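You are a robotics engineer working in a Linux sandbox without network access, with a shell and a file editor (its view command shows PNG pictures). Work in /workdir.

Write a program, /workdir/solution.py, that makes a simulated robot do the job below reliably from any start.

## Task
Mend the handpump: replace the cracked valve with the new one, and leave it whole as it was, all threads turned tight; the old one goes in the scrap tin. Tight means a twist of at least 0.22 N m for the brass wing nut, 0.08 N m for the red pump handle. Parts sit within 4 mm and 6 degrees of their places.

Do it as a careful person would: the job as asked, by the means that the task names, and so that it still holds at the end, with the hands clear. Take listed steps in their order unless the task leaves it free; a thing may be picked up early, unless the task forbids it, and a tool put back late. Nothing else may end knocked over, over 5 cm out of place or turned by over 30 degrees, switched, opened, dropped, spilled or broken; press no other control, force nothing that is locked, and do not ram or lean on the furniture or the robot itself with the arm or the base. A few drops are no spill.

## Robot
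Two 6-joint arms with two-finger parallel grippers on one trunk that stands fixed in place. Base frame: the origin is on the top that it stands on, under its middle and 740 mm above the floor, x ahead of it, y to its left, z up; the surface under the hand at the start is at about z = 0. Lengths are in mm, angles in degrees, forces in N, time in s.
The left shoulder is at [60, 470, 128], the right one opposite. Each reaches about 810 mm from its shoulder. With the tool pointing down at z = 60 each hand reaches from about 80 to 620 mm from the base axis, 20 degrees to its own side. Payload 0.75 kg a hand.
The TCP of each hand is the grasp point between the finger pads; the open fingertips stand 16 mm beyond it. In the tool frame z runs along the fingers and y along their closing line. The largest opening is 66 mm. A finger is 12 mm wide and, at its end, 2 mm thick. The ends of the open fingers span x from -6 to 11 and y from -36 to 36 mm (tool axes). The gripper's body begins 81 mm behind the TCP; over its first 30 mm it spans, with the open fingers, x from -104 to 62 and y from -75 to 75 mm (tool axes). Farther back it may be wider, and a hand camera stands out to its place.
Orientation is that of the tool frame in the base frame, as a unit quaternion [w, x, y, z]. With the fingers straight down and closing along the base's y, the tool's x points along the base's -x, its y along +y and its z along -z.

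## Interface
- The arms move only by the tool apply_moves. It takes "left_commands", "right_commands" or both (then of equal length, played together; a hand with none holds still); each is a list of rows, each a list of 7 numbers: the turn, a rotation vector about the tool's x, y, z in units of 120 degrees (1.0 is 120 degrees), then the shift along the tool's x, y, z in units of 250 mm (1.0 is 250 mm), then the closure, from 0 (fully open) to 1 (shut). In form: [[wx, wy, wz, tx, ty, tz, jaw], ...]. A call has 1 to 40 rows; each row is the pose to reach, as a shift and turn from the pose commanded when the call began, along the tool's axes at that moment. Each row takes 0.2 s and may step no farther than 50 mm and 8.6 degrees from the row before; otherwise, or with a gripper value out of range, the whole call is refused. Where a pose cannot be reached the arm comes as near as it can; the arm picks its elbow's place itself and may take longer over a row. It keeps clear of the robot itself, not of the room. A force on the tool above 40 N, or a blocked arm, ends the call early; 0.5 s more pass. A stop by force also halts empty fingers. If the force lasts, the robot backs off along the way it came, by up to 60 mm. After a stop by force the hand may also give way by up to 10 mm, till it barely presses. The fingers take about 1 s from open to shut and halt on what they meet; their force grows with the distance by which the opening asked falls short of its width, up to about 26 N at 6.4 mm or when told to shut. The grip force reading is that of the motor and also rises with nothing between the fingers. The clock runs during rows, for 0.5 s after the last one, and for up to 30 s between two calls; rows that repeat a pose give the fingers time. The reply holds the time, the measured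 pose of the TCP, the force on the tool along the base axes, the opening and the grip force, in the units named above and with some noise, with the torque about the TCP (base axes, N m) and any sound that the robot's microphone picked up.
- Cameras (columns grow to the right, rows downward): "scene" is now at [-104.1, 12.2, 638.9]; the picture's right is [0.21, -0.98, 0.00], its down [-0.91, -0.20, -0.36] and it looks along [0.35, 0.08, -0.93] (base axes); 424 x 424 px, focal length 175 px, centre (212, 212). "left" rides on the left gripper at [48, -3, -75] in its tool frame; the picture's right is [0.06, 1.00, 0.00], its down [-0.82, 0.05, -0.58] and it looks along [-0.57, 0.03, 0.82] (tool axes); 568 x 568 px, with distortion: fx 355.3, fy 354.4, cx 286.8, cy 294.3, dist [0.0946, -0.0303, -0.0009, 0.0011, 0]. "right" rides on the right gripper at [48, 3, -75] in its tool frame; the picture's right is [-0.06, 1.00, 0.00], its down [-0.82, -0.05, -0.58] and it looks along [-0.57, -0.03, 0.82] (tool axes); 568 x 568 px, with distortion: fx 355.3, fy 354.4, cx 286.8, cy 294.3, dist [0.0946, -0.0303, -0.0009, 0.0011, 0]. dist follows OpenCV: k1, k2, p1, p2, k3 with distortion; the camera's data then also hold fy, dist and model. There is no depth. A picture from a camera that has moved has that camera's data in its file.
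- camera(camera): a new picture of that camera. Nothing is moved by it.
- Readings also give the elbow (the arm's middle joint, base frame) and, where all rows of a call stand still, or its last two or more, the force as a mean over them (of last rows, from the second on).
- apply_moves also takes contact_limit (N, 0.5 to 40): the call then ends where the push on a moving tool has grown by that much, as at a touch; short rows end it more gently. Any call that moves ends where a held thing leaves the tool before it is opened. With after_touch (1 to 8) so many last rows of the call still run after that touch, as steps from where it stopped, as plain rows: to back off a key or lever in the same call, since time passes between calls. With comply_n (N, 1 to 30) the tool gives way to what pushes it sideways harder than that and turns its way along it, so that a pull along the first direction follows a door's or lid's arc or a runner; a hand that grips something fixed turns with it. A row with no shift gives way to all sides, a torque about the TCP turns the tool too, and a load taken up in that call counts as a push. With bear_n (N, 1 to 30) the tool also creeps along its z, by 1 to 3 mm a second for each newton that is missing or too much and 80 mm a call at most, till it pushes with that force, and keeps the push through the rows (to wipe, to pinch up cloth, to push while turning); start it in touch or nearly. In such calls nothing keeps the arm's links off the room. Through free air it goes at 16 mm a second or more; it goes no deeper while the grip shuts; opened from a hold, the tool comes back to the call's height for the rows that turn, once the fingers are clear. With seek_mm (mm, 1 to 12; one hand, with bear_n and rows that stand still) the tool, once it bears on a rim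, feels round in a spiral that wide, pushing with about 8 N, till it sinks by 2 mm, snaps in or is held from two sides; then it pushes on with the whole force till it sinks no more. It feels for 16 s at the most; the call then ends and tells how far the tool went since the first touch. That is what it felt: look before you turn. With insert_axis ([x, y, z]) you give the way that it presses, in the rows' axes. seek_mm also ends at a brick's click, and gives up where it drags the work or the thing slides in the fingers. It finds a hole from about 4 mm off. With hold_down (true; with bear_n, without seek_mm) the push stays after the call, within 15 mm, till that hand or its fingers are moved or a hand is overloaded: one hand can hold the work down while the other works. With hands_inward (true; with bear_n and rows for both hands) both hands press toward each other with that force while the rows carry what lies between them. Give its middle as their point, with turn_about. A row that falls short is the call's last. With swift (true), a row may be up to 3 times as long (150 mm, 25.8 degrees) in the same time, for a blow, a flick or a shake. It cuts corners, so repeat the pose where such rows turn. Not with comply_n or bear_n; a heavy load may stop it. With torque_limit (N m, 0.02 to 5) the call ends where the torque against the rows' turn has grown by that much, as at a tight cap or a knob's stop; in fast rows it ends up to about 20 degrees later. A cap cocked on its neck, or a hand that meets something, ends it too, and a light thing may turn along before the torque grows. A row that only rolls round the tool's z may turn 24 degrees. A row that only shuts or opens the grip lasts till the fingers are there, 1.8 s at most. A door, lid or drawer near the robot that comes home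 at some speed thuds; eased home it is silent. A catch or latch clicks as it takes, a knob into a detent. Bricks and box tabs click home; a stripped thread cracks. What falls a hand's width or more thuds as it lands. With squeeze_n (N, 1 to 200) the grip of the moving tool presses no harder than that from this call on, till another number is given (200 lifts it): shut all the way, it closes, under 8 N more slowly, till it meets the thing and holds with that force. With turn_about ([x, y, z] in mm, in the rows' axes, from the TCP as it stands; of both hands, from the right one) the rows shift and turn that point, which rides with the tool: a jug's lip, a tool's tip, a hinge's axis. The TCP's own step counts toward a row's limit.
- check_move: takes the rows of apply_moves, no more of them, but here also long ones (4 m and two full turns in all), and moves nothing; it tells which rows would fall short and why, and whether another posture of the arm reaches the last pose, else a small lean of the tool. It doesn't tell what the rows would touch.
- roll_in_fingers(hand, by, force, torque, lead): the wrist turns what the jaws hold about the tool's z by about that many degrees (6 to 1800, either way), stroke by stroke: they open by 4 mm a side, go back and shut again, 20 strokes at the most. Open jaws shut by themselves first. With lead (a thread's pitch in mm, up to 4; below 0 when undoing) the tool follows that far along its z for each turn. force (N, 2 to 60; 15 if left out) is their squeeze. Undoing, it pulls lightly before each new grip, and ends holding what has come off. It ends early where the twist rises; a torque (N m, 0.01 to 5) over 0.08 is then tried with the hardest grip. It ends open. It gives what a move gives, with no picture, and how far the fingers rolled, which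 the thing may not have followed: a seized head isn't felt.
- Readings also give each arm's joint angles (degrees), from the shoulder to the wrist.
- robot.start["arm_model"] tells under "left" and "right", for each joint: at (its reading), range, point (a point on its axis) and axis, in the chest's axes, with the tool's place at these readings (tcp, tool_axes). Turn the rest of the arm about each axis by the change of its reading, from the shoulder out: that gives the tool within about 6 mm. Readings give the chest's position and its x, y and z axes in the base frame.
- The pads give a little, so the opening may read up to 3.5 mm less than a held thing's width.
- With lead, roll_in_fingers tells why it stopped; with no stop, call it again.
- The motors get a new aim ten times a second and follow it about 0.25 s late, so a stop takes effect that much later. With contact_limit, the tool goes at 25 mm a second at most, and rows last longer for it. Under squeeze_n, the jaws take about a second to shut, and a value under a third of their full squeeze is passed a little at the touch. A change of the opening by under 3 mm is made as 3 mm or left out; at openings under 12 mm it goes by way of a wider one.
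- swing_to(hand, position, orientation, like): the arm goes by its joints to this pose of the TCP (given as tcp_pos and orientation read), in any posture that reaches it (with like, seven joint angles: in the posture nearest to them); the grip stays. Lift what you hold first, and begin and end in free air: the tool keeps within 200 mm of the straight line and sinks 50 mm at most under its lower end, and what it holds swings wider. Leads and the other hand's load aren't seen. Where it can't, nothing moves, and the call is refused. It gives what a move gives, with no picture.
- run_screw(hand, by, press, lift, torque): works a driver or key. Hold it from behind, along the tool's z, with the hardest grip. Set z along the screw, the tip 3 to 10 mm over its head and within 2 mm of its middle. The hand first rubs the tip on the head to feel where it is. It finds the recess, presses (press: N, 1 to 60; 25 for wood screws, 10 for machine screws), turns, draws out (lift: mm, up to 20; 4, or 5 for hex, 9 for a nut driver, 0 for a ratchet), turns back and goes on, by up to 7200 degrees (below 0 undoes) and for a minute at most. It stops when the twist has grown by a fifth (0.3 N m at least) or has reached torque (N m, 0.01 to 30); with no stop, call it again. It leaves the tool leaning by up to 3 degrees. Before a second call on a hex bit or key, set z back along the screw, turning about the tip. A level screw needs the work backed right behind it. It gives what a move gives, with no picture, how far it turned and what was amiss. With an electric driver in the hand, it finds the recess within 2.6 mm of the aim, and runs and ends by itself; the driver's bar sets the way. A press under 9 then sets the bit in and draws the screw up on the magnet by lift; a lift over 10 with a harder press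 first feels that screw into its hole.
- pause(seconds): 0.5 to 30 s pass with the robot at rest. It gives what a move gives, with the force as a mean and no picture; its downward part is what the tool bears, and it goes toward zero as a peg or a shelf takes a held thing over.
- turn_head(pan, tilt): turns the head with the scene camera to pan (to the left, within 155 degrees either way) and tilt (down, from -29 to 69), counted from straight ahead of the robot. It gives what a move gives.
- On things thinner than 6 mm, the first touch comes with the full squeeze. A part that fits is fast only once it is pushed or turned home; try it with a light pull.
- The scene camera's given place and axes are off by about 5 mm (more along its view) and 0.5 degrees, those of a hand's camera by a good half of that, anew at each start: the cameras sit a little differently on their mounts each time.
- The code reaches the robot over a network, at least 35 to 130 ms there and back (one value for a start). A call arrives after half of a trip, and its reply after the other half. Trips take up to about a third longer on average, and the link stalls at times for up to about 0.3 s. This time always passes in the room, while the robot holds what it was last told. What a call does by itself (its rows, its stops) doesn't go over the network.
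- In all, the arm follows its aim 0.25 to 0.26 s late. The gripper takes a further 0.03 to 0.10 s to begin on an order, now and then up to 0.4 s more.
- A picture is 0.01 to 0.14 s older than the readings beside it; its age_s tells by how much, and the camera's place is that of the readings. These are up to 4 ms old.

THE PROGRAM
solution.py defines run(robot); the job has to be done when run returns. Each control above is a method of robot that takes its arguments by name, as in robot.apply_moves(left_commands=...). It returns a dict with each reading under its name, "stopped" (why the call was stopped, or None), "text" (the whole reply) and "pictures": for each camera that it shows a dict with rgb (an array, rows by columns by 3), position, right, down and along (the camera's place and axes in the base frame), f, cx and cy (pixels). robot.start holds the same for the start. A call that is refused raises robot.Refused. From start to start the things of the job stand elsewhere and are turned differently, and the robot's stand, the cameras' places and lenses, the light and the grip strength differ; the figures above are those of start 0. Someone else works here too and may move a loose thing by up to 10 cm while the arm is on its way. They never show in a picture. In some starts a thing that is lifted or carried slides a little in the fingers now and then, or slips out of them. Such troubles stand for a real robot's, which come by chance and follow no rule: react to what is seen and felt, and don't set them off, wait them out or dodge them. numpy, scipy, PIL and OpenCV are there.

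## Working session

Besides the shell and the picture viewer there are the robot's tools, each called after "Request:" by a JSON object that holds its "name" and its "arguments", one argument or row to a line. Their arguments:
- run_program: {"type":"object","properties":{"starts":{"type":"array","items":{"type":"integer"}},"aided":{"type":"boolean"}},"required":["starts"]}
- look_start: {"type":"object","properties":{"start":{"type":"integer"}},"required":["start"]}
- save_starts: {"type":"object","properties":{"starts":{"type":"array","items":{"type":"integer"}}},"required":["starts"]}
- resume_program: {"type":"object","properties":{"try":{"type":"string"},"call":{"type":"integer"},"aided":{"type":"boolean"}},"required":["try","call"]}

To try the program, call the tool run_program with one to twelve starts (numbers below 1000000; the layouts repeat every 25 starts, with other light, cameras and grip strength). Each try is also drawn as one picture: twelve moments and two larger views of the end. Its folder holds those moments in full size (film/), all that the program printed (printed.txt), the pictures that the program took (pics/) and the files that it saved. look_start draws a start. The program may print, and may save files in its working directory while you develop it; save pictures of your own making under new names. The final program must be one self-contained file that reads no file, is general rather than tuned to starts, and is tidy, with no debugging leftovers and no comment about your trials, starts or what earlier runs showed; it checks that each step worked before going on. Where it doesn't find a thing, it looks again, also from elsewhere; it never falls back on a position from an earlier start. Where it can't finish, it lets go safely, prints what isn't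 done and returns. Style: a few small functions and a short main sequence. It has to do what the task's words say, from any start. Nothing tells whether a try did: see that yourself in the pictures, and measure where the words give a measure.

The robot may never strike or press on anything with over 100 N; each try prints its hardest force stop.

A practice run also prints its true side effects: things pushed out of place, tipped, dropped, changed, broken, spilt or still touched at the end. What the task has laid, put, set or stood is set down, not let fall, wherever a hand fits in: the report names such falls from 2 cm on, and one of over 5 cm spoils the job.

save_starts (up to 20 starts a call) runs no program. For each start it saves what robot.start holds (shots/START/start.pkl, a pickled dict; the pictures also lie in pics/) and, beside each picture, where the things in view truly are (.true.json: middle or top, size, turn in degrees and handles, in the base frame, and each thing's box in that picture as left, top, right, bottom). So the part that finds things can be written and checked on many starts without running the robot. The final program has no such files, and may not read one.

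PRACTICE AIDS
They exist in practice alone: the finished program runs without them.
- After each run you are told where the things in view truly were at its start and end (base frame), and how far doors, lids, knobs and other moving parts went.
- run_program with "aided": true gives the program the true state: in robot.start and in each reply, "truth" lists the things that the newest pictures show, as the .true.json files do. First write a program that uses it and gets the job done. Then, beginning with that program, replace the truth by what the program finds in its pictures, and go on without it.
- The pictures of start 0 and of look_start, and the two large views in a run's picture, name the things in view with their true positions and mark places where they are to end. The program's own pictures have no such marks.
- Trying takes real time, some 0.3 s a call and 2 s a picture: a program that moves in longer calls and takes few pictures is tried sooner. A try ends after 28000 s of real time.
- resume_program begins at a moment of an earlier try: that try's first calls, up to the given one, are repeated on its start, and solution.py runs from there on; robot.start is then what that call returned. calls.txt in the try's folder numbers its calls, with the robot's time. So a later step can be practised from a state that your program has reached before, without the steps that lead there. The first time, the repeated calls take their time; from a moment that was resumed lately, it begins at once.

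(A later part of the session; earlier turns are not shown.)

```bash
cd /workdir; cat src/a_geometry.py src/b_shapes.py src/c_pictures.py
```

```text
from functools import lru_cache

import cv2
import numpy as np
from scipy.spatial import ConvexHull

X, Y, Z = np.eye(3)
HOME = np.eye(4)


class Trouble(Exception):
    """A step that could not be done."""


class Slipped(Trouble):
    """What a hand held has left it."""


# ---------------------------------------------------------------- geometry (mm, degrees)

def rot(v):
    return cv2.Rodrigues(np.radians(np.asarray(v, float)))[0]


def rotvec(R):
    if np.trace(R) > 2.9999:
        return np.degrees([R[2, 1] - R[1, 2], R[0, 2] - R[2, 0], R[1, 0] - R[0, 1]]) / 2
    return np.degrees(cv2.Rodrigues(np.ascontiguousarray(R))[0].ravel())


def pose(R=np.eye(3), p=(0, 0, 0)):
    T = np.eye(4)
    T[:3, :3], T[:3, 3] = R, p
    return T


def frame(axes, p):
    u, _, v = np.linalg.svd(np.transpose(axes))
    return pose(u @ v, p)


def upright(p, angle=0):
    return pose(rot(Z * angle), p)


def inv(T):
    return pose(T[:3, :3].T, -T[:3, :3].T @ T[:3, 3])


def apply(T, points):
    return np.asarray(points, float) @ T[:3, :3].T + T[:3, 3]


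def nudge(x):
    """The pose of a rotation vector and a shift."""
    return pose(rot(x[:3]), x[3:])


def gap(A, B):
    """The nudge that takes pose A to pose B, in A's axes."""
    D = inv(A) @ B
    return np.r_[rotvec(D[:3, :3]), D[:3, 3]]


def carry(T):
    """The matrix that takes a nudge of frame T into the axes that T is given in."""
    R = T[:3, :3]
    return np.block([[R, 0 * R], [np.radians(np.cross(T[:3, 3], R.T).T), R]])


def shift(T, d):
    return pose(p=d) @ T


def turn(T, angle, centre):
    """T turned about the vertical through centre."""
    R = rot(Z * angle)
    return pose(R, centre - R @ centre) @ T


def heading(angle):
    return rot(Z * angle) @ X


def yaw(T):
    return np.degrees(np.arctan2(-T[0, 1], T[1, 1]))


def tilt(T):
    return np.degrees(np.arccos(min(T[2, 2], 1)))


def wrap(angle, period=360):
    return (angle + period / 2) % period - period / 2


def between(A, B, mm, deg):
    g = gap(A, B)
    n = int(max(1, np.ceil(np.linalg.norm(g[3:]) / mm), np.ceil(np.linalg.norm(g[:3]) / deg)))
    return [A @ nudge(g * i / n) for i in range(1, n + 1)]


def tool(p, side, lean, pad=(0, 0, 0)):
    """Tool pose with its point pad at p, the wrist leaning toward the azimuth side."""
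    return pose(rot(Z * side) @ rot(Y * lean) @ np.diag([1., -1, -1]), p) @ pose(p=np.negative(pad))


# ---------------------------------------------------------------- shapes

class Solid:
    """A convex body: its faces, and its edges with the two faces that meet at each."""

    def __init__(self, points, colour=""):
        hull = ConvexHull(points)
        self.points, self.colour = hull.points[hull.vertices], colour
        self.planes = np.unique(hull.equations.round(4), axis=0)
        i, k = np.nonzero(hull.neighbors > np.arange(len(hull.neighbors))[:, None])
        faces = hull.equations[np.c_[i, hull.neighbors[i, k]]]
        ends = hull.points[hull.simplices[i[:, None], (k[:, None] + [1, 2]) % 3]]
        flatness = (faces[:, 0, :3] * faces[:, 1, :3]).sum(1)
        edge = flatness < .9999
        self.ends, self.faces, self.sharp = ends[edge], faces[edge], flatness[edge] < .5
        self.dots = np.vstack([np.linspace(a, b, 2 + int(np.linalg.norm(b - a) / 8)) for a, b in self.ends])

    def distance(self, points):
        return (points @ self.planes[:, :3].T + self.planes[:, 3]).max(1).min()

    def hides(self, eye, points):
        height, rate = self.planes @ np.r_[eye, 1] + .3, (points - eye) @ self.planes[:, :3].T
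        meet = -height / np.where(rate == 0, 1e-9, rate)
        enter, leave = np.where(rate < 0, meet, 0).max(1), np.where(rate < 0, 1, meet).min(1)
        return np.maximum(enter, 0) < np.minimum(leave, 1)


def ring(r, z, x=0, y=0, slant=0, n=40):
    return [[x, y, z] + rot(Y * slant) @ heading(360 * i / n) * r for i in range(n)]


def drum(r, low, high, colour="", y=0):
    return Solid([p for z in (low, high) for p in ring(r, z, y=y, n=40 if r > 12 else 24)], colour)


def block(x, y, low, high, colour="", r=0.):
    """A box of half sizes x and y, its edges rounded by r."""
    ball = np.array([rot(Z * a) @ rot(-Y * b) @ X for a in (0, 30, 60, 90) for b in (0, 30, 60, 90)])
    corner = [x - r, y - r, (high - low) / 2 - r] + r * ball
    return Solid(np.vstack([corner * [i, j, k] for i in (-1, 1) for j in (-1, 1) for k in (-1, 1)])
                 + Z * (low + high) / 2, colour)


def placed(T, shape):
    return [Solid(apply(T, solid.points), solid.colour) for solid in shape]


def box(xs, ys, zs):
    return Solid([[x, y, z] for x in xs for y in ys for z in zs])


@lru_cache
def fingers(width):
    sections = ((18, (-3.5, 10.5), (-.5, 4)), (-48, (-26, 26), (4, 27)))
    return [Solid([[x, s * (width / 2 + y), z] for z, xs, ys in sections for x in xs for y in ys]) for s in (-1, 1)]


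HAND = [box((-22, 22), (-75, 75), (-105, -74)), box((35, 62), (-20, 20), (-100, -73)),
        box((-104, -40), (-35, 35), (-150, -93)), box((-35, 35), (-30, 30), (-240, -105))]

# Each part has its origin under its middle. The pump's frame has the studs along y and x away from the robot.
STUD, STUD_TOP, COLLAR_TOP, PLATE_TOP, HEAD, PITCH = 60, 156.5, 40.5, 147, 24, 1.25
BASE = [block(43.75, 84, 0, 10.7, "green", 2.5), Solid(ring(39.7, 10.7) + ring(36.9, COLLAR_TOP), "green"),
        drum(4, 10.7, STUD_TOP, y=STUD), drum(4, 10.7, STUD_TOP, y=-STUD)]
BENDS = [ring(10.6, z, x, slant=a, n=16) for x, z, a in
         ((-27, 75.2, 90), (-47.6, 75.2, 90), (-59.2, 72.3, 47), (-70.6, 56, 34))]
BARREL = [drum(29, 0, 100, "green")] + [Solid(a + b, "green") for a, b in zip(BENDS, BENDS[1:])]
PLATE = [block(29, 75, 0, 12)]
PISTON = [drum(23, 0, HEAD), drum(5, HEAD, 150), drum(9, 150, 163, "red"), block(9, 36, 162.5, 177, "red", 4)]
WING = (8.5, 1.3), (12.3, 1.3), (19.5, 12.3), (19.6, 20.3), (17.4, 22.5), (13.3, 21.9), (8.5, 11.7)
NUT = [drum(9, 0, 12, "brass")] + [Solid([[s * r, y, z] for r, z in WING for y in (-1.7, 1.7)], "brass") for s in (-1, 1)]
VALVE = [drum(28, 0, 4, "orange"), drum(10.5, 4, 20.4, "brass")]
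TIN = [Solid([p for x in (-48, 48) for y in (-48, 48) for z in (29.5, 30) for p in ring(12, z, x, y, n=16)], "steel")]
VALVE_SEAT, BARREL_SEAT, PLATE_SEAT, PISTON_SEAT = (upright(Z * z) for z in (31, 35, 135, 51))
SHELL = BASE + placed(BARREL_SEAT, BARREL[:1]) + placed(PLATE_SEAT, PLATE)
PUMP = SHELL + placed(PISTON_SEAT, PISTON[1:]) + [drum(9, PLATE_TOP, PLATE_TOP + 12, "brass", y) for y in (STUD, -STUD)]

ROBOT = [drum(52, 0, 45), drum(32, 45, 400), *placed(upright([60, 0, 0]), [drum(95, 0, 90, y=y) for y in (470, -470)])]

# ---------------------------------------------------------------- pictures

# Hue, its spread, and the least and most saturation.
HUES = {"green": (135, 42, .2, 1), "red": (0, 12, .45, 1), "brass": (34, 21, .5, 1), "orange": (24, 13, .5, 1),
        "wood": (40, 18, .15, .5), "steel": (0, 181, 0, .15)}
NEAR, FAR = (20, 12, 8), (45, 30, 20, 12, 8)  # how many pixels off a fit looks for a colour's edge, step by step


def balance(rgb):
    """Channel gains that give the wooden top, which fills much of this picture, its own colour."""
    hue, purity, value = cv2.split(cv2.cvtColor(rgb.astype(np.float32), cv2.COLOR_RGB2HSV))
    wood = rgb[(hue > 15) & (hue < 75) & (purity > .1) & (purity < .45) & (value > np.median(value))]
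    return np.float32([1.12, 1.01, .8] / np.median(wood / wood.mean(1, keepdims=True), 0))


class Picture:
    def __init__(self, data, place, in_front, gains):
        self.place, self.in_front = place, in_front
        self.focus, self.centre = np.array([data["f"], data["fy"]]), np.array([data["cx"], data["cy"]])
        self.dist = np.array(data["dist"], float)
        self.smooth = cv2.GaussianBlur(data["rgb"].astype(np.float32) * gains, (0, 0), .7)
        hue, purity, value = cv2.split(cv2.cvtColor(self.smooth + 3, cv2.COLOR_RGB2HSV))
        masks = {name: (np.abs(wrap(hue - h)) < spread) & (least <= purity) & (purity <= most)
                 for name, (h, spread, least, most) in HUES.items()}
        masks["steel"] &= value > .35 * np.median(value)
        masks["wood"] |= data["rgb"].max(2) > 250
        self.masks = {name: cv2.GaussianBlur(np.float32(mask), (0, 0), 1.5) for name, mask in masks.items()}

    def pixels(self, T, points):
        """Where the points of a thing at pose T show."""
        p = apply(inv(self.place) @ T, points)
        x, y = np.moveaxis(p[..., :2] / np.maximum(p[..., 2:], 1), -1, 0)
        k1, k2, p1, p2, k3 = self.dist
        r = np.minimum(x * x + y * y, 1.8)
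        g = 1 + r * (k1 + r * (k2 + r * k3))
        return np.stack([x * g + 2 * p1 * x * y + p2 * (r + 2 * x * x),
                         y * g + 2 * p2 * x * y + p1 * (r + 2 * y * y)], -1) * self.focus + self.centre

    def blobs(self, colour, height, least, most):
        """Where patches of a colour lie if they are at this height; least and most bound their area in mm²."""
        _, _, stats, middles = cv2.connectedComponentsWithStats(np.uint8(self.masks[colour] > .5))
        K = np.array([[self.focus[0], 0, self.centre[0]], [0, self.focus[1], self.centre[1]], [0, 0, 1]])
        rays = np.c_[cv2.undistortPoints(middles[:, None], K, self.dist)[:, 0], np.ones(len(middles))] @ self.place[:3, :3].T
        depth = (height - self.place[2, 3]) / rays[:, 2]
        area = stats[:, 4] * (depth / self.focus[0]) ** 2
        return [self.place[:3, 3] + rays[i] * depth[i] for i in np.argsort(-area)
                if i and 0 < depth[i] < 800 and least < area[i] < most]

    def has(self, colour, T, points):
        return cv2.remap(self.masks[colour], np.float32([self.pixels(T, points)]), None, cv2.INTER_LINEAR)[0]

    def cover(self, T, shape):
        """How much of a shape at pose T lies on its own colours, from 0 to 1."""
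        return np.mean([self.has(s.colour, T, .75 * s.points + .25 * s.points.mean(0)).mean() for s in shape if s.colour])

    def shows(self, T, points, others=()):
        """Which points lie in the picture with none of the (pose, shape) others before them."""
        at = self.pixels(T, points)
        seen = ((at > 4) & (at < len(self.smooth) - 5)).all(1)
        for place, shape in [*self.in_front, *others]:
            eye, there = apply(inv(place), self.place[:3, 3]), apply(inv(place) @ T, points)
            for solid in shape:
                seen[seen] = ~solid.hides(eye, there[seen])
        return seen

    def outline(self, T, shape, others, step=4):
        """Points on a shape's visible edges, their outward normals in the picture and the colour inside."""
        eye, points, normals, colours = apply(inv(T), self.place[:3, 3]), [], [], []
        for solid in shape:
            front = solid.faces @ np.r_[eye, 1] > 0
            rim = front[:, 0] != front[:, 1]
            use = rim | front[:, 0] & solid.sharp
            ends, at = solid.ends[use], self.pixels(T, solid.ends[use])
            length = np.cumsum(np.r_[0, np.linalg.norm(at[:, 1] - at[:, 0], axis=1).clip(1e-3, 600)])
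            i, part = np.divmod(np.interp(np.arange(step / 2, length[-1], step), length, range(len(length))), 1)
            i = i.astype(int)
            along = ends[i, 1] - ends[i, 0]
            p = ends[i, 0] + along * part[:, None]
            normal = (self.pixels(T, p + along * .01) - self.pixels(T, p))[:, ::-1] * [1, -1]
            outward = (normal * (self.pixels(T, p) - self.pixels(T, solid.points.mean(0)))).sum(1)
            points.append(p)
            normals.append(normal * (np.sign(outward) / (np.linalg.norm(normal, axis=1) + 1e-12))[:, None])
            colours.append(np.where(rim[use][i], solid.colour, ""))
        points, normals, colours = map(np.concatenate, (points, normals, colours))
        seen = self.shows(T, points, [(T, shape), *others])
        return points[seen], normals[seen], colours[seen]

    def edges(self, at, normals, reach, colours=None):
        """How far along each normal the picture has an edge (given colours: where that colour ends)."""
        steps = np.arange(-reach - 1, reach + 1.1, .5 if colours is None else 1)
        line = at[:, None] + normals[:, None] * steps[:, None]

        def sample(image, rows):
            return sum(cv2.remap(image, np.float32(line + k * normals[:, None, ::-1] * [1, -1])[rows], None,
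                                 cv2.INTER_LINEAR, borderMode=cv2.BORDER_REPLICATE) for k in (-1.5, 0, 1.5)) / 3

        if colours is None:
            profile = sample(self.smooth, slice(None))
            slope = np.linalg.norm(profile[:, 2:] - profile[:, :-2], axis=2)
        else:
            slope = np.zeros((len(at), len(steps) - 2))
            for colour in set(colours) - {""}:
                profile = sample(self.masks[colour], colours == colour)
                slope[colours == colour] = 25 * (profile[:, :-2] - profile[:, 2:]).clip(0)
        before, middle, after, steps = slope[:, :-2], slope[:, 1:-1], slope[:, 2:], steps[2:-2]
        peak = middle * (middle >= after) * (middle > before)
        best = np.arange(len(at)), np.argmax(np.sqrt(peak) * np.exp(-.75 * (steps / reach) ** 2), 1)
        fine = (before - after)[best] / np.minimum((before + after - 2 * middle)[best], -1e-6) / 2
        return np.where(peak[best] > 4, steps[best[1]] + fine * (steps[1] - steps[0]), np.nan)

    def fit(self, T, shape, doubt, others=(), rough=()):
        """Lay a shape on its edges, starting at pose T, which may be off by doubt (a nudge or its covariance).

        Gives the pose, the share of the shape's edges that were found, and the covariance that they alone leave."""
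        start, prior = T, np.linalg.inv(doubt if np.ndim(doubt) == 2 else np.diag(np.square(doubt)))
        for i, reach in enumerate([*rough, 6, 4, 3, 2, 2]):
            points, normals, colours = self.outline(T, shape, others)
            if len(points) < 10:
                return start, 0, None
            at, step = self.pixels(T, points), np.zeros(6)
            miss = np.nan_to_num(self.edges(at, normals, reach, colours if i < len(rough) else None), nan=1e3)
            J = np.stack([((self.pixels(T @ nudge(e), points) - at) * normals).sum(1) * 1e3 for e in np.eye(6) * 1e-3], 1)
            for k in range(6):
                weight = 1 / (1 + ((miss - J @ step) / (reach / min(k + 1, 4))) ** 2) ** 2 / (2 + reach ** 2 / 4)
                firm = J.T @ (J * weight[:, None])
                step = np.linalg.solve(firm + prior, J.T @ (weight * miss) - prior @ gap(start, T))
            T = T @ nudge(step)
        return T, (np.abs(miss - J @ step) < 1).sum() / max(len(miss), 30), np.linalg.inv(firm + 1e-6 * np.eye(6))

    def spot(self, guesses, shape, doubt, others=(), rough=NEAR):
        """The best fit that starts from one of the guesses that lie best on the shape's colours."""
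        best = sorted(guesses, key=lambda T: -self.cover(T, shape))[:3] if len(guesses) > 3 else guesses
        return max((self.fit(T, shape, doubt, others, r) for T in best for r in ((), rough)),
                   key=lambda found: found[1], default=(HOME, 0, None))
```

```bash
cd /workdir; cat src/d_arm.py src/e_parts.py
```

```text
# ---------------------------------------------------------------- the arm

HIGH = 262  # the height at which a hand clears the whole pump


class Arm:
    """One arm, in the pump's frame. Its readings are off, so it learns their error from pictures of the pump."""

    JOINTS = [0, 1, 3, 4, 5, 6]
    DOUBT = np.array([[.01, .3, .3, 2.3, 1.5, 2],        # joint offsets
                      [.001, .03, .08, .25, .25, .001],  # joint flex for each N m
                      [.25, .25, .25, 2.5, 2.5, 2.5],    # the camera on its mount
                      [.3, .3, 10, 30, 30, 1.5]])        # the pump on the top
    SOFT = np.array([0, -.11, -.2, -.6, -.6, 0])         # degrees that a joint gives way for each N m
    WAIST, STRAIGHT, REACH = 75.5, 12, 592               # the limits of the first joint, the elbow and the reach
    NOISE = carry(upright(Z * 110)) @ np.diag([.01, .01, .01, .05, .05, .05]) @ carry(upright(Z * 110)).T

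    def __init__(self, robot, name):
        self.robot, self.name, self.reply = robot, name, robot.start
        model, camera = robot.start["arm_model"][name], robot.start["pictures"][name]
        chest = np.array(robot.start["chest position"])
        self.at, self.point, self.axis = (np.array(model[k], float)[self.JOINTS] for k in ("at", "point", "axis"))
        self.point += chest
        self.axis /= np.linalg.norm(self.axis, axis=1)[:, None]
        self.rest = frame(model["tool_axes"], model["tcp"] + chest)
        self.mount = inv(self.read()) @ frame([camera[k] for k in ("right", "down", "along")], camera["position"])
        self.load, self.held, self.span = None, None, 0
        self.pump, self.error, self.sightings, self.gains = HOME, np.zeros((4, 6)), [], None
        self.covariance = np.diag(self.DOUBT.ravel() ** 2)
        self.command, self.jaw, self.sag, self.way = self.read(), 0., np.array([0, .35, .7, .5, .1, 0]), np.zeros(6)

    def get(self, reading):
        return self.reply[f"{self.name}_{reading}"]

    def read(self):
        w, *v = self.get("orientation")
        angle = 2 * np.degrees(np.arctan2(np.linalg.norm(v), w))
        return pose(rot(np.array(v) / np.linalg.norm(v) * angle), self.get("tcp_pos"))

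    def joints(self):
        return self.solve(self.read(), np.array(self.get("joint angles"))[self.JOINTS])

    def chain(self, q):
        """Each joint's axis and place, and the tool's pose, in the base frame."""
        T, axes, points = HOME, [], []
        for point, axis, angle in zip(self.point, self.axis, q - self.at):
            R = rot(axis * angle)
            T = T @ pose(R, point - R @ point)
            axes.append(T[:3, :3] @ axis)
            points.append(apply(T, point))
        return np.array(axes), np.array(points), T @ self.rest

    def solve(self, goal, q):
        for _ in range(40):
            axes, points, T = self.chain(q)
            miss = np.r_[3 * rotvec(goal[:3, :3] @ T[:3, :3].T), goal[:3, 3] - T[:3, 3]]
            if np.abs(miss).max() < .01:
                break
            J = np.c_[3 * axes, np.radians(np.cross(axes, T[:3, 3] - points))].T
            step = np.linalg.solve(J.T @ J + 1e-3 * np.eye(6), J.T @ miss)
            q = q + step / max(1, np.abs(step).max() / 20)
            q[2] = max(q[2], self.STRAIGHT)
        return q

    def weight(self, q):
        """Rough torque of the arm's own weight on each joint, N m."""
        axes, points, T = self.chain(q)
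        masses = (.8, points[1:3].mean(0), 1), (.7, points[3], 2), (.3, points[4], 4), (.8, apply(T, [-10, 0, -110]), 5)
        return sum((np.cross(c - points, -9.81e-3 * m * Z) * axes).sum(1) * (np.arange(6) <= j) for m, c, j in masses)

    def bend(self, q):
        return self.error[0] + self.error[1] * self.weight(q)

    def origin(self):
        return self.pump @ nudge(self.error[3])

    def here(self):
        q = self.joints()
        return inv(self.origin()) @ self.chain(q + self.bend(q))[2]

    def aim(self, goal, q):
        """Joint readings at which the tool truly stands at goal."""
        true = self.solve(self.origin() @ goal, q)
        return true - self.bend(true - self.bend(true))

    def camera(self, q):
        """The camera's pose at joint readings q, and how each error moves what it sees."""
        axes, points, T = self.chain(q + self.bend(q))
        place = inv(self.origin()) @ T @ self.mount @ nudge(self.error[2])
        twists = carry(inv(self.origin())) @ np.c_[axes, np.radians(np.cross(points, axes))].T
        return place, np.c_[twists, twists * self.weight(q), carry(place), -np.eye(6)]

    def hand(self):
        return self.here(), fingers(self.get("grip_width"))

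    def picture(self):
        data = self.robot.camera(camera=self.name)["pictures"][self.name]
        if self.gains is None:
            self.gains = balance(data["rgb"])
        return Picture(data, self.camera(self.joints())[0], [self.hand()], self.gains)

    def learn(self, picture, shape, others=()):
        """Correct the arm's error by a picture, just taken, of pump parts that are in their places."""
        J = self.camera(self.joints())[1]
        T, share, doubt = picture.spot([HOME], shape, J @ self.covariance @ J.T + 16 * self.NOISE, others, FAR)
        note("learn", self.name, share, gap(upright(Z * 110), T @ upright(Z * 110)))  # dev
        if share > .65:
            self.correct(picture, T, HOME, doubt)
        return share > .65

    def correct(self, picture, seen, true, doubt):
        """Take in that the picture shows a thing at the pose seen which truly is at true, give or take doubt."""
        q, doubt = self.joints(), carry(true) @ doubt @ carry(true).T + self.NOISE
        self.sightings.append((q, inv(picture.place) @ seen @ inv(true), np.linalg.inv(doubt)))
        for _ in range(3):
            H = np.diag(self.DOUBT.ravel() ** -2)
            slope = H @ self.error.ravel()
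            for readings, pump, trust in self.sightings:
                place, J = self.camera(readings)
                H, slope = H + J.T @ trust @ J, slope + J.T @ trust @ gap(HOME, place @ pump)
            self.error = self.error - np.linalg.solve(H, slope).reshape(4, 6)
        self.covariance = np.linalg.inv(H)
        picture.place, picture.in_front = self.camera(q)[0], [self.hand()]

    def send(self, poses, **options):
        """Command these poses, one a row; tells why the call ended early, if it did."""
        for i in range(0, len(poses), 40):
            part = poses[i:i + 40]
            rows = [[*map(float, gap(self.command, T) / np.repeat([120, 250], 3)), self.jaw] for T in part]
            self.reply = self.robot.apply_moves(**{self.name + "_commands": rows}, **options)
            self.command = part[-1]
            why = self.reply["stopped"] or next((key for key in self.reply if "out of reach" in key), None)
            if why:
                note("STOP", why[:110], S(self), tru(self.load.name, self.here()[:3, 3]) if self.load else "")  # dev
                self.command = self.read()
                return why

    def follow(self, path, **options):
        """Go through the true poses of path, leading each joint by its sag and its friction."""
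        q, poses = self.joints(), [self.command]
        for T in path:
            last, q = q, self.aim(T, q)
            self.way = np.where(np.abs(q - last) > .06, np.sign(q - last), self.way)
            weight = self.weight(q)
            led = q + self.sag + self.SOFT * weight + self.way * [.3, .09 * max(weight[1], 2), .45, .2, .12, .3]
            led[0] = min(led[0], self.WAIST + 1)
            poses += between(poses[-1], self.chain(led)[2], 45, 8.5)
        why = self.send(poses[1:], **options)
        if self.load and self.get("grip_width") < self.span - 4:
            raise Slipped(f"the {self.load.name} slipped from the {self.name} hand")
        if why and "left the tool" in why and len(path) > 1:
            passed = np.argmin([np.linalg.norm(gap(self.here(), T)) for T in path[:-1]])
            return self.follow(path[passed + 1:], **options)
        return why

    def move(self, *goals, mm=30, deg=7):
        path = [self.here()]
        for goal in goals:
            path += between(path[-1], goal, mm, deg)
        self.follow(path[1:])

    def settle(self, goal, within=1.3, tries=5):
        """Learn the sag here, in free air, till the tool stands at goal."""
        for i in range(tries):
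            q = self.joints()
            self.sag = np.clip(self.sag + (self.aim(goal, q) - q) * (.6 if i else .9), -4, 4)
            if np.linalg.norm(gap(goal, self.here()).reshape(2, 3), axis=1).max() < within:
                break
            self.follow([goal])

    def grip(self, width):
        self.jaw = float(np.clip(1 - width / 66, 0, 1))
        self.send([self.command])
        return self.get("grip_width")

    def wrist(self, T):
        """Where the wrist stands from the shoulder with the tool at T."""
        return apply(self.origin() @ T, apply(inv(self.rest), self.point[4])) - self.point[1]

    def reaches(self, T):
        x, y, z = self.wrist(T)
        roll = wrap(yaw(T) + 120 * np.sign(self.point[0, 1]))
        return 130 < np.linalg.norm([x, y, z]) < self.REACH and np.degrees(np.arctan2(abs(y), x)) < self.WAIST - .5 and abs(roll) < 91

    def over(self, T, height):
        """T raised toward height, as far as the arm reaches."""
        x, y, z = self.wrist(T)
        return shift(T, Z * max(min(height - T[2, 3], np.sqrt(max(self.REACH ** 2 - x * x - y * y, 0)) - z), 0))

    def rise(self, height=HIGH):
        top = self.over(self.here(), height)
        if top[2, 3] > self.here()[2, 3] + 5:
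            self.move(top, mm=9 if self.load else 15)

    def travel(self, goal, height=HIGH):
        """Go up to height, across, and down to goal."""
        path = [self.over(T, height) for T in between(self.here(), goal, 20 if self.load else 30, 7)]
        self.rise(height)
        self.follow(path)
        if path[-1][2, 3] > goal[2, 3] + 100:
            self.settle(path[-1], 3, 2)
        if path[-1][2, 3] > goal[2, 3]:
            self.move(goal, mm=20)
        if np.linalg.norm(gap(goal, self.here())) > 35:
            raise Trouble(f"the {self.name} arm was held up")

    def view(self, target, side, lean, distance):
        """The tool pose at which the camera has target in the middle of its picture."""
        return tool(target, side, lean, apply(self.mount, Z * distance))

    def look(self, *view):
        self.move(self.view(*view))
        return self.picture()


# ---------------------------------------------------------------- the things on the top

class Part:
    """A loose thing with its last known pose and its seat in the pump. It looks the same after a turn by period.

    Each hold is a tool pose in the part's frame, the part's width there and a mark against that hold."""

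    def __init__(self, name, shape, period, seat=None, holds=(), opening=52, more=()):
        self.name, self.shape, self.period, self.holds, self.opening = name, shape, period, holds, opening
        self.seat = self.pose = seat
        self.bulk = Solid(np.vstack([solid.points for solid in [*shape, *more]]))

    def turns(self, T, step):
        return [T @ upright([0, 0, 0], a) for a in range(0, self.period, step)]

    def in_seat(self, T):
        return np.linalg.norm((T - self.seat)[:3, 3]) < 2.5 and tilt(T) < 4


def nut_hold(nut, side):
    """The hold on a nut from this side, a multiple of 90 degrees from its wings: by the wing tips or by the hub."""
    if round((yaw(nut) - side) / 90) % 2:
        return tool(nut[:3, 3] + Z * 15.5, side, 48, (3, 0, 8)), 38.8, 15
    return tool(nut[:3, 3] + Z * 10.5, side, 48, (3.5, 0, 11)), 16.8, 0


def handle_hold(side):
    return tool(Z * 169, side, 55, (3.5, 0, 6)), 17.2, abs(wrap(side - 90, 180)) / 3


def knob_holds(lean, mark=0):
    return [(tool(Z * 14, side, lean, (3.5, 0, 11)), 20.5, mark) for side in range(0, 360, 10)]


class Bench:
    """What is known to stand on the top, and pictures that show where it is bare."""

    def __init__(self, robot_base):
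        self.nuts = {name: Part(f"{name} wing nut", NUT, 180, upright([0, y, PLATE_TOP], 90),
                                [nut_hold(HOME, side) for side in (0, 90, 180, 270)]) for name, y in (("left", STUD), ("right", -STUD))}
        self.piston = Part("piston", PISTON, 180, PISTON_SEAT, [handle_hold(side + skew) for side in (90, -90) for skew in (0, 25, -25)],
                           60, [drum(80, HEAD, HEAD + 12)])
        self.plate = Part("plate", [Solid(PLATE[0].points, "steel")], 180, PLATE_SEAT)
        self.barrel = Part("barrel", BARREL, 360, BARREL_SEAT, [(tool(Z * 91, 55, 21, (3.5, 0, 8)), 57, 0)], 66)
        self.old, self.new = (Part(name, VALVE, 1, VALVE_SEAT, knob_holds(27) + knob_holds(42, 12), 40) for name in ("cracked valve", "new valve"))
        self.tin = Part("scrap tin", TIN, 90, more=[drum(60, 0, 1)])
        self.parts = [*self.nuts.values(), self.piston, self.barrel, self.old, self.new, self.tin]
        self.fixed, self.pictures = np.vstack([solid.dots for solid in BASE + placed(robot_base, ROBOT)]), []

    def dots(self, but):
        return np.vstack([self.fixed] + [apply(p.pose, p.bulk.dots) for p in self.parts if p is not but])

    def cluttered(self, points):
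        """How much of the top under these points was never seen bare, from 0 to 1."""
        return 1 - np.max([picture.has("wood", HOME, points * [1, 1, 0]) for picture in self.pictures], 0).mean()
```

```bash
cd /workdir; cat src/f_looking.py src/g_handling.py src/h_nuts.py
```

```text
# ---------------------------------------------------------------- looking

REST = {"left": tool((0, 250, 300), 45, 10), "right": tool((170, -480, 300), -60, 10)}

# Views of the pump: side, lean, distance and the height looked at.
VIEWS = {"left": [(50, 15, 320, 130), (90, 45, 300, 80), (90, 55, 210, 80), (70, 35, 240, 130), (70, 15, 210, 130),
                  (10, 0, 260, 130), (-20, 15, 190, 130)],
         "right": [(-55, 10, 320, 130), (-85, 45, 260, 130), (-70, 55, 220, 80), (-40, 55, 260, 80),
                   (-55, 20, 210, 130), (-25, 15, 210, 130)]}

# High views of the top: the point looked at, side and lean.
LOOKOUTS = {"left": [((-40, 160, 0), 30, -10), ((130, -20, 0), 70, -18), ((-70, 40, 0), 60, -5), ((60, 200, 0), 70, -15),
                     ((-110, 220, 0), 0, -5), ((130, -150, 0), 110, 0)],
            "right": [((-40, -290, 0), -25, -10), ((140, -160, 0), -60, -15), ((260, -330, 0), -110, -15),
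                      ((-70, -260, 0), -50, 0), ((0, -380, 0), -10, -15)]}


def rest(arm):
    arm.travel(REST[arm.name])


def find_pump(arm):
    """Look over the middle of the top for the red handle on its green body."""
    for target in ([160, 60, 130], [200, 140, 130], [200, -40, 130], [300, 60, 130]):
        picture = arm.look(target, 50, 10, 380)
        guesses = [upright(p * [1, 1, 0], a) for p in picture.blobs("red", 220, 400, 4000) for a in range(-90, 90, 10)]
        T, share, doubt = picture.spot(guesses, PUMP, [3, 3, 10, 15, 15, 15], rough=FAR)
        note("find_pump", len(guesses), share, P(T))  # dev
        if share > .65:
            arm.pump = upright(T[:3, 3] * [1, 1, 0], yaw(T))
            return arm.correct(picture, T, HOME, doubt)
    raise Trouble("the pump was not found")


def calibrate(arm):
    seen = sum(arm.learn(arm.look(Z * height, *view), PUMP) for *view, height in VIEWS[arm.name])
    note("calibrated", arm.name, seen, arm.error.ravel(), P(arm.origin()))  # dev
    if seen < 4:
        raise Trouble(f"the {arm.name} hand cannot see the pump well enough")


def locate(picture, part, expected, doubt, others=()):
    """The pose of a part that should be about where expected, if the picture shows it. Nuts and handle may have spun."""
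    T, share, _ = picture.spot([expected], part.shape, doubt, others)
    if share < .72 and part.period == 180:
        guesses = [shift(G, Z * up) for G in part.turns(expected, 10) for up in (0, -2, 2)]
        T, share, _ = max((T, share, _), picture.spot(guesses, part.shape, doubt, others), key=lambda found: found[1])
    note("see", part.name, share, gap(expected, T), P(T), tru(part.name, T[:3, 3]))  # dev
    spun = yaw(inv(expected) @ T)
    return T @ upright([0, 0, 0], wrap(spun, part.period) - spun) if share > .5 else None


def see(arm, part, others=(), doubt=(1, 1, 15, 4, 4, 3)):
    """Measure a part that should stand about where it was; tells whether it is there."""
    T = locate(arm.picture(), part, part.pose, doubt, others)
    if T is not None:
        part.pose = upright(T[:3, 3], yaw(T))
    return T is not None


def see_load(arm, picture=None, others=()):
    """Measure how the held part lies in the fingers; tells whether it could be seen."""
    T = locate(picture or arm.picture(), arm.load, arm.here() @ arm.held, (4, 4, 8, 2, 2, 3), others)
    if T is not None:
        arm.held = inv(arm.here()) @ T
    return T is not None


def spot_on_top(picture, part):
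    """Where a picture shows the part standing on the top, if it does."""
    solid = max((solid for solid in part.shape if solid.colour), key=lambda solid: np.ptp(solid.points, axis=0)[:2].prod())
    area = np.sort(np.ptp(solid.points, axis=0))[1:].prod()
    best, place = .7, None
    for blob in picture.blobs(solid.colour, solid.points[:, 2].mean(), area / 5, area * 4)[:6]:
        T, share, _ = picture.spot(part.turns(upright(blob * [1, 1, 0]), 15), part.shape, [1, 1, 15, 15, 15, 3], rough=FAR)
        note("spot", part.name, share, picture.cover(T, part.shape), picture.shows(T, part.bulk.dots).mean(), P(T), tru(part.name, T[:3, 3]))  # dev
        if share > best and picture.cover(T, part.shape) > .4 and picture.shows(T, part.bulk.dots).mean() > .7:
            best, place = share, upright(T[:3, 3] * [1, 1, 0], yaw(T))
    return place


def look_out(arm, lookout):
    arm.travel(arm.view(*lookout, 390))
    return arm.picture()


def find(arm, part, pictures=None):
    """Look for a part all over this hand's side of the top, first near where it was."""
    for picture in pictures or (look_out(arm, lookout) for lookout in
                                sorted(LOOKOUTS[arm.name], key=lambda view: np.linalg.norm(view[0] - part.pose[:3, 3]))):
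        T = spot_on_top(picture, part)
        if T is not None:
            part.pose = T
            return
    raise Trouble(f"the {part.name} was not found")


def survey(left, right):
    """Learn where the pump, the new valve and the tin are, and how each arm errs."""
    find_pump(left)
    calibrate(left)
    bench, right.pump = Bench(inv(left.origin())), left.origin()
    for arm, part in ((left, bench.new), (right, bench.tin)):
        if arm is right:
            calibrate(right)
        pictures = [look_out(arm, lookout) for lookout in LOOKOUTS[arm.name]]
        bench.pictures += pictures
        find(arm, part, pictures)
        rest(arm)
    return bench


# ---------------------------------------------------------------- taking, carrying and setting down

UNDERSIDE = np.array([[x, y, z] for x, z in ((20, -30), (30, -55), (60, -75), (60, -100)) for y in range(-60, 61, 20)])


def room(arm, T, opening, dots):
    """How far the hand at T stays from the dots."""
    near = apply(inv(T), dots)
    return min(22, *(solid.distance(near) for solid in HAND + fingers(opening))) if arm.reaches(T) else -99


def comfort(arm, bench, T, opening, dots):
    """Room counts most; then a bare top under the hand, and a wrist near the robot."""
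    return room(arm, T, opening, dots) - 20 * bench.cluttered(apply(T, UNDERSIDE)) - arm.wrist(T)[0] / 100


def close_on(arm, part, hold, width, hover):
    """From hover go to the pose hold and grip; tells whether the part, which is this wide, is in the fingers."""
    arm.move(hover)
    arm.settle(hover, 2)
    arm.move(hold, mm=10)
    arm.settle(hold, 1.8, 3)
    before = gap(hold, arm.here())  # dev
    arm.span = arm.grip(0)
    note("grip", part.name, width, before, S(arm))  # dev
    if abs(arm.span - width) < 3:
        arm.load, arm.held = part, inv(arm.here()) @ part.pose
        arm.held[1, 3] = 0
    else:
        arm.grip(part.opening)
    return arm.load is part


def let_go(arm):
    part, arm.load = arm.load, None
    T = arm.here() @ arm.held
    part.pose = upright(T[:3, 3], yaw(T))
    arm.grip(part.opening)


def take(arm, bench, part):
    """Grip a part by the hold that leaves the most room, wherever it has got to."""
    for _ in range(5):
        if arm.load is part:
            return
        dots, expected = bench.dots(part), part.pose
        hold, width, _ = max(part.holds, key=lambda h: comfort(arm, bench, expected @ h[0], part.opening, dots) - h[2])
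        note("take", part.name, room(arm, expected @ hold, part.opening, dots), H(expected @ hold))  # dev
        if room(arm, expected @ hold, part.opening, dots) < -8:
            raise Trouble(f"the {arm.name} hand cannot get at the {part.name}")
        arm.rise()
        arm.grip(part.opening)
        arm.travel(shift(expected @ hold, Z * 30))
        if not see(arm, part):
            find(arm, part)
        elif np.linalg.norm(gap(expected, part.pose)) < 15:
            close_on(arm, part, part.pose @ hold, width, shift(part.pose @ hold, Z * 15))
    if arm.load is not part:
        raise Trouble(f"the {part.name} could not be gripped")


def bring(arm, T):
    """Carry the held part to pose T, with its foot above the studs on the way."""
    goal = T @ inv(arm.held)
    arm.travel(goal, max(HIGH, STUD_TOP + 22 + goal[2, 3] - T[2, 3]))
    arm.settle(goal, 2)


def lower(arm, most):
    """Go straight down, by most at most, till the held part stands on something; gives the part's pose."""
    start = arm.here()
    for down in np.arange(2, most + 5, 2):
        arm.move(shift(start, -Z * down))
        note("  down", down, gap(start, arm.here()) @ carry(pose(start[:3, :3])).T, arm.get("force"))  # dev
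        if down - (start[2, 3] - arm.here()[2, 3]) > 3.5:
            arm.move(shift(arm.here(), -Z))
            break
    return arm.here() @ arm.held


def facing(arm, spots, sides):
    """The poses of the held part, upright at these spots, at which the wrist leans toward these sides."""
    x, y, _ = -inv(arm.held)[:3, 2]
    return [upright([*spot, 0][:3], side - np.degrees(np.arctan2(y, x))) for spot in spots for side in sides]


def best_place(arm, bench, spots, sides):
    """Of the poses at these spots, the one that leaves the most room and lies best on the bare top."""
    part, dots = arm.load, bench.dots(arm.load)
    return max(facing(arm, spots, sides), key=lambda T: min(
        comfort(arm, bench, T @ inv(arm.held), part.opening, dots), part.bulk.distance(apply(inv(T), dots)))
        - 40 * bench.cluttered(apply(T, 1.2 * part.bulk.dots)))


def set_down(arm, place):
    """Stand the held part at a place just under it, and see that it stands."""
    part = arm.load
    see_load(arm)
    arm.move(shift(place, Z * 6) @ inv(arm.held), mm=8)
    lower(arm, 20)
    let_go(arm)
    part.pose[2, 3] = place[2, 3]
    arm.move(shift(arm.here(), Z * 30), mm=10)
    if not see(arm, part):
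        raise Trouble(f"the {part.name} does not stand where it was put")


def put_aside(arm, bench, part, spots, sides):
    take(arm, bench, part)
    see_load(arm)
    place = best_place(arm, bench, spots, sides)
    note("place", part.name, P(place), bench.cluttered(apply(place, 1.2 * part.bulk.dots)), H(place @ inv(arm.held)))  # dev
    bring(arm, shift(place, Z * 20))
    set_down(arm, place)


def line_up(arm, goal, eye, around):
    """Hold the held part at goal, as the camera of the arm eye sees it among the pump parts around."""
    for _ in range(4):
        picture, hand = eye.picture(), [arm.hand()]
        eye.learn(picture, around, hand + [(arm.here() @ arm.held, arm.load.shape)])
        if not see_load(arm, picture, hand + [(HOME, around)]):
            raise Trouble(f"the {arm.load.name} cannot be seen in the hand")
        note("  line_up", gap(goal, arm.here() @ arm.held))  # dev
        if np.abs(gap(goal, arm.here() @ arm.held) / [1, 1, 1, .6, .6, 1.5]).max() < 1:
            return
        arm.move(goal @ inv(arm.held), mm=5, deg=3)
        arm.settle(goal @ inv(arm.held), .6, 8)


def insert(arm, seat, mouth, eye, around):
    """Lower the held part into its seat, whose mouth is at this height; where it catches, try a little beside."""
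    part, depth = arm.load, mouth + 3 - seat[2, 3]
    for aside in ((0, 0), (0, 0), (1, 0), (-1, 0), (0, 1), (0, -1), (1.5, 1.5), (-1.5, -1.5), (1.5, -1.5), (-1.5, 1.5)):
        line_up(arm, shift(seat, [*aside, depth]), eye, around)
        above, reached = arm.here(), lower(arm, depth)
        reached[2, 3] = max(reached[2, 3], seat[2, 3])
        seen = locate(eye.picture(), part, reached, (2, 2, 3, 2, 2, 2), [arm.hand()])
        note("insert", part.name, aside, P(reached), tru(part.name, reached[:3, 3]))  # dev
        if seen is not None and part.in_seat(seen):
            return
        arm.move(above, mm=5)
    raise Trouble(f"the {part.name} does not go into its seat")


# ---------------------------------------------------------------- the wing nuts

SIDES = {"left": (2, 95), "right": (-80, 7)}  # between which each hand can turn the nut on its side
TIGHT = .48  # N m as read, which includes the wrist's own friction


def back(T, by):
    return T @ pose(p=-Z * by)


def stand_off(arm, nut):
    """A pose in the middle of the hand's range from which it sees the nut and is clear of the handle."""
    return back(tool(nut.pose[:3, 3] + Z * 22, np.mean(SIDES[arm.name]), 48), 22)


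def see_nut(arm, nut):
    seen = see(arm, nut, [(PLATE_SEAT, PLATE)], (.5, .5, 15, 1, 1, 3))
    nut.pose[:2, 3] = nut.seat[:2, 3]
    return seen


def grip_nut(arm, nut, way):
    """Grip a nut on its stud so that it can be turned as far as may be (way 1 undoes it); gives that angle."""
    first, last = SIDES[arm.name][::way]
    for _ in range(6):
        expected = yaw(nut.pose)
        side = first + way * max((way * (expected - first) + 12) % 90 - 12, 0)
        arm.move(back(arm.here(), 10), back(nut_hold(nut.pose, side)[0], 10), deg=8)
        if see_nut(arm, nut) and abs(wrap(yaw(nut.pose) - expected)) < 6:
            hold, width, _ = nut_hold(nut.pose, side)
            if close_on(arm, nut, hold, width, back(hold, 10)):
                return last - side
    raise Trouble(f"the {nut.name} could not be gripped")


def turn_nut(arm, angle, step, press=0, **options):
    start, stud = arm.here(), arm.load.seat[:3, 3]
    angles = np.linspace(0, angle, int(abs(angle) / step) + 2)[1:]
    return arm.follow([shift(turn(start, a, stud), Z * (PITCH * a / 360 - press)) for a in angles], **options)


def comes_off(arm):
    """Pull lightly on the gripped nut."""
    start = arm.here()
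    for up in (8, 16):
        arm.move(shift(start, Z * up), mm=4)
        note("pull", up, arm.here()[2, 3] - start[2, 3], S(arm), tru("nut", start[:3, 3]))  # dev
        if arm.here()[2, 3] - start[2, 3] < (up - 5) / 2:
            arm.move(shift(start, -Z), mm=4)
            return False
    return True


def unscrew(arm, bench):
    """Undo this hand's nut; the hand ends holding it."""
    nut = bench.nuts[arm.name]
    arm.grip(nut.opening)
    arm.travel(back(stand_off(arm, nut), 20))
    for _ in range(50):
        turn_nut(arm, grip_nut(arm, nut, 1), 8)
        note("turned", S(arm))  # dev
        if nut.pose[2, 3] > STUD_TOP - 4 and comes_off(arm):
            return arm.move(back(turn(arm.here(), -45, nut.seat[:3, 3]), 20), mm=8)
        let_go(arm)
    raise Trouble(f"the {nut.name} does not come off")


def start_nut(arm, bench):
    """Set this hand's nut on its stud and turn it till the thread holds it."""
    nut, (first, last) = bench.nuts[arm.name], SIDES[arm.name]
    take(arm, bench, nut)
    goal = shift(facing(arm, [nut.seat[:2, 3]], [last - 3])[0], Z * (STUD_TOP + 3))
    see_load(arm)
    bring(arm, shift(turn(goal, -45, goal[:3, 3]), Z * 10 + 15 * heading(np.mean(SIDES[arm.name]))))
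    arm.move(shift(goal, Z * 5) @ inv(arm.held), mm=8)
    for _ in range(5):
        line_up(arm, goal, arm, SHELL)
        stands = lower(arm, 8)
        note("on stud", P(stands), tru("nut", stands[:3, 3]))  # dev
        if stands[2, 3] < STUD_TOP - 1:
            turn_nut(arm, first - last + 3, 4, press=4)
            if not comes_off(arm):
                return let_go(arm)
        arm.move(shift(arm.here(), Z * 5), shift(goal, Z * 5) @ inv(arm.held), mm=8)
    raise Trouble(f"the {nut.name} does not take the thread")


def comes_tight(arm, angle):
    """Turn the gripped nut down by angle, and from where it resists in small steps; tells whether it is tight."""
    end = yaw(arm.here()) + angle
    if turn_nut(arm, angle, 4, torque_limit=.15):
        start = arm.here()
        for more in np.arange(0, wrap(end - yaw(start)) - 6, -2):
            arm.follow([turn(start, more, arm.load.seat[:3, 3])])
            note("  tighten", more, yaw(arm.here()) - yaw(start), S(arm), tru("nut", start[:3, 3]))  # dev
            if arm.get("torque")[2] > TIGHT:
                arm.move(arm.here())
                return True
    note("turned", S(arm))  # dev
    return False


def tighten(arm, bench):
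    nut = bench.nuts[arm.name]
    for _ in range(50):
        tight = comes_tight(arm, grip_nut(arm, nut, -1))
        let_go(arm)
        if tight:
            arm.move(back(arm.here(), 10), stand_off(arm, nut))
            if see_nut(arm, nut) and nut.pose[2, 3] < PLATE_TOP + 1.5:
                return
    raise Trouble(f"the {nut.name} does not come tight")
```

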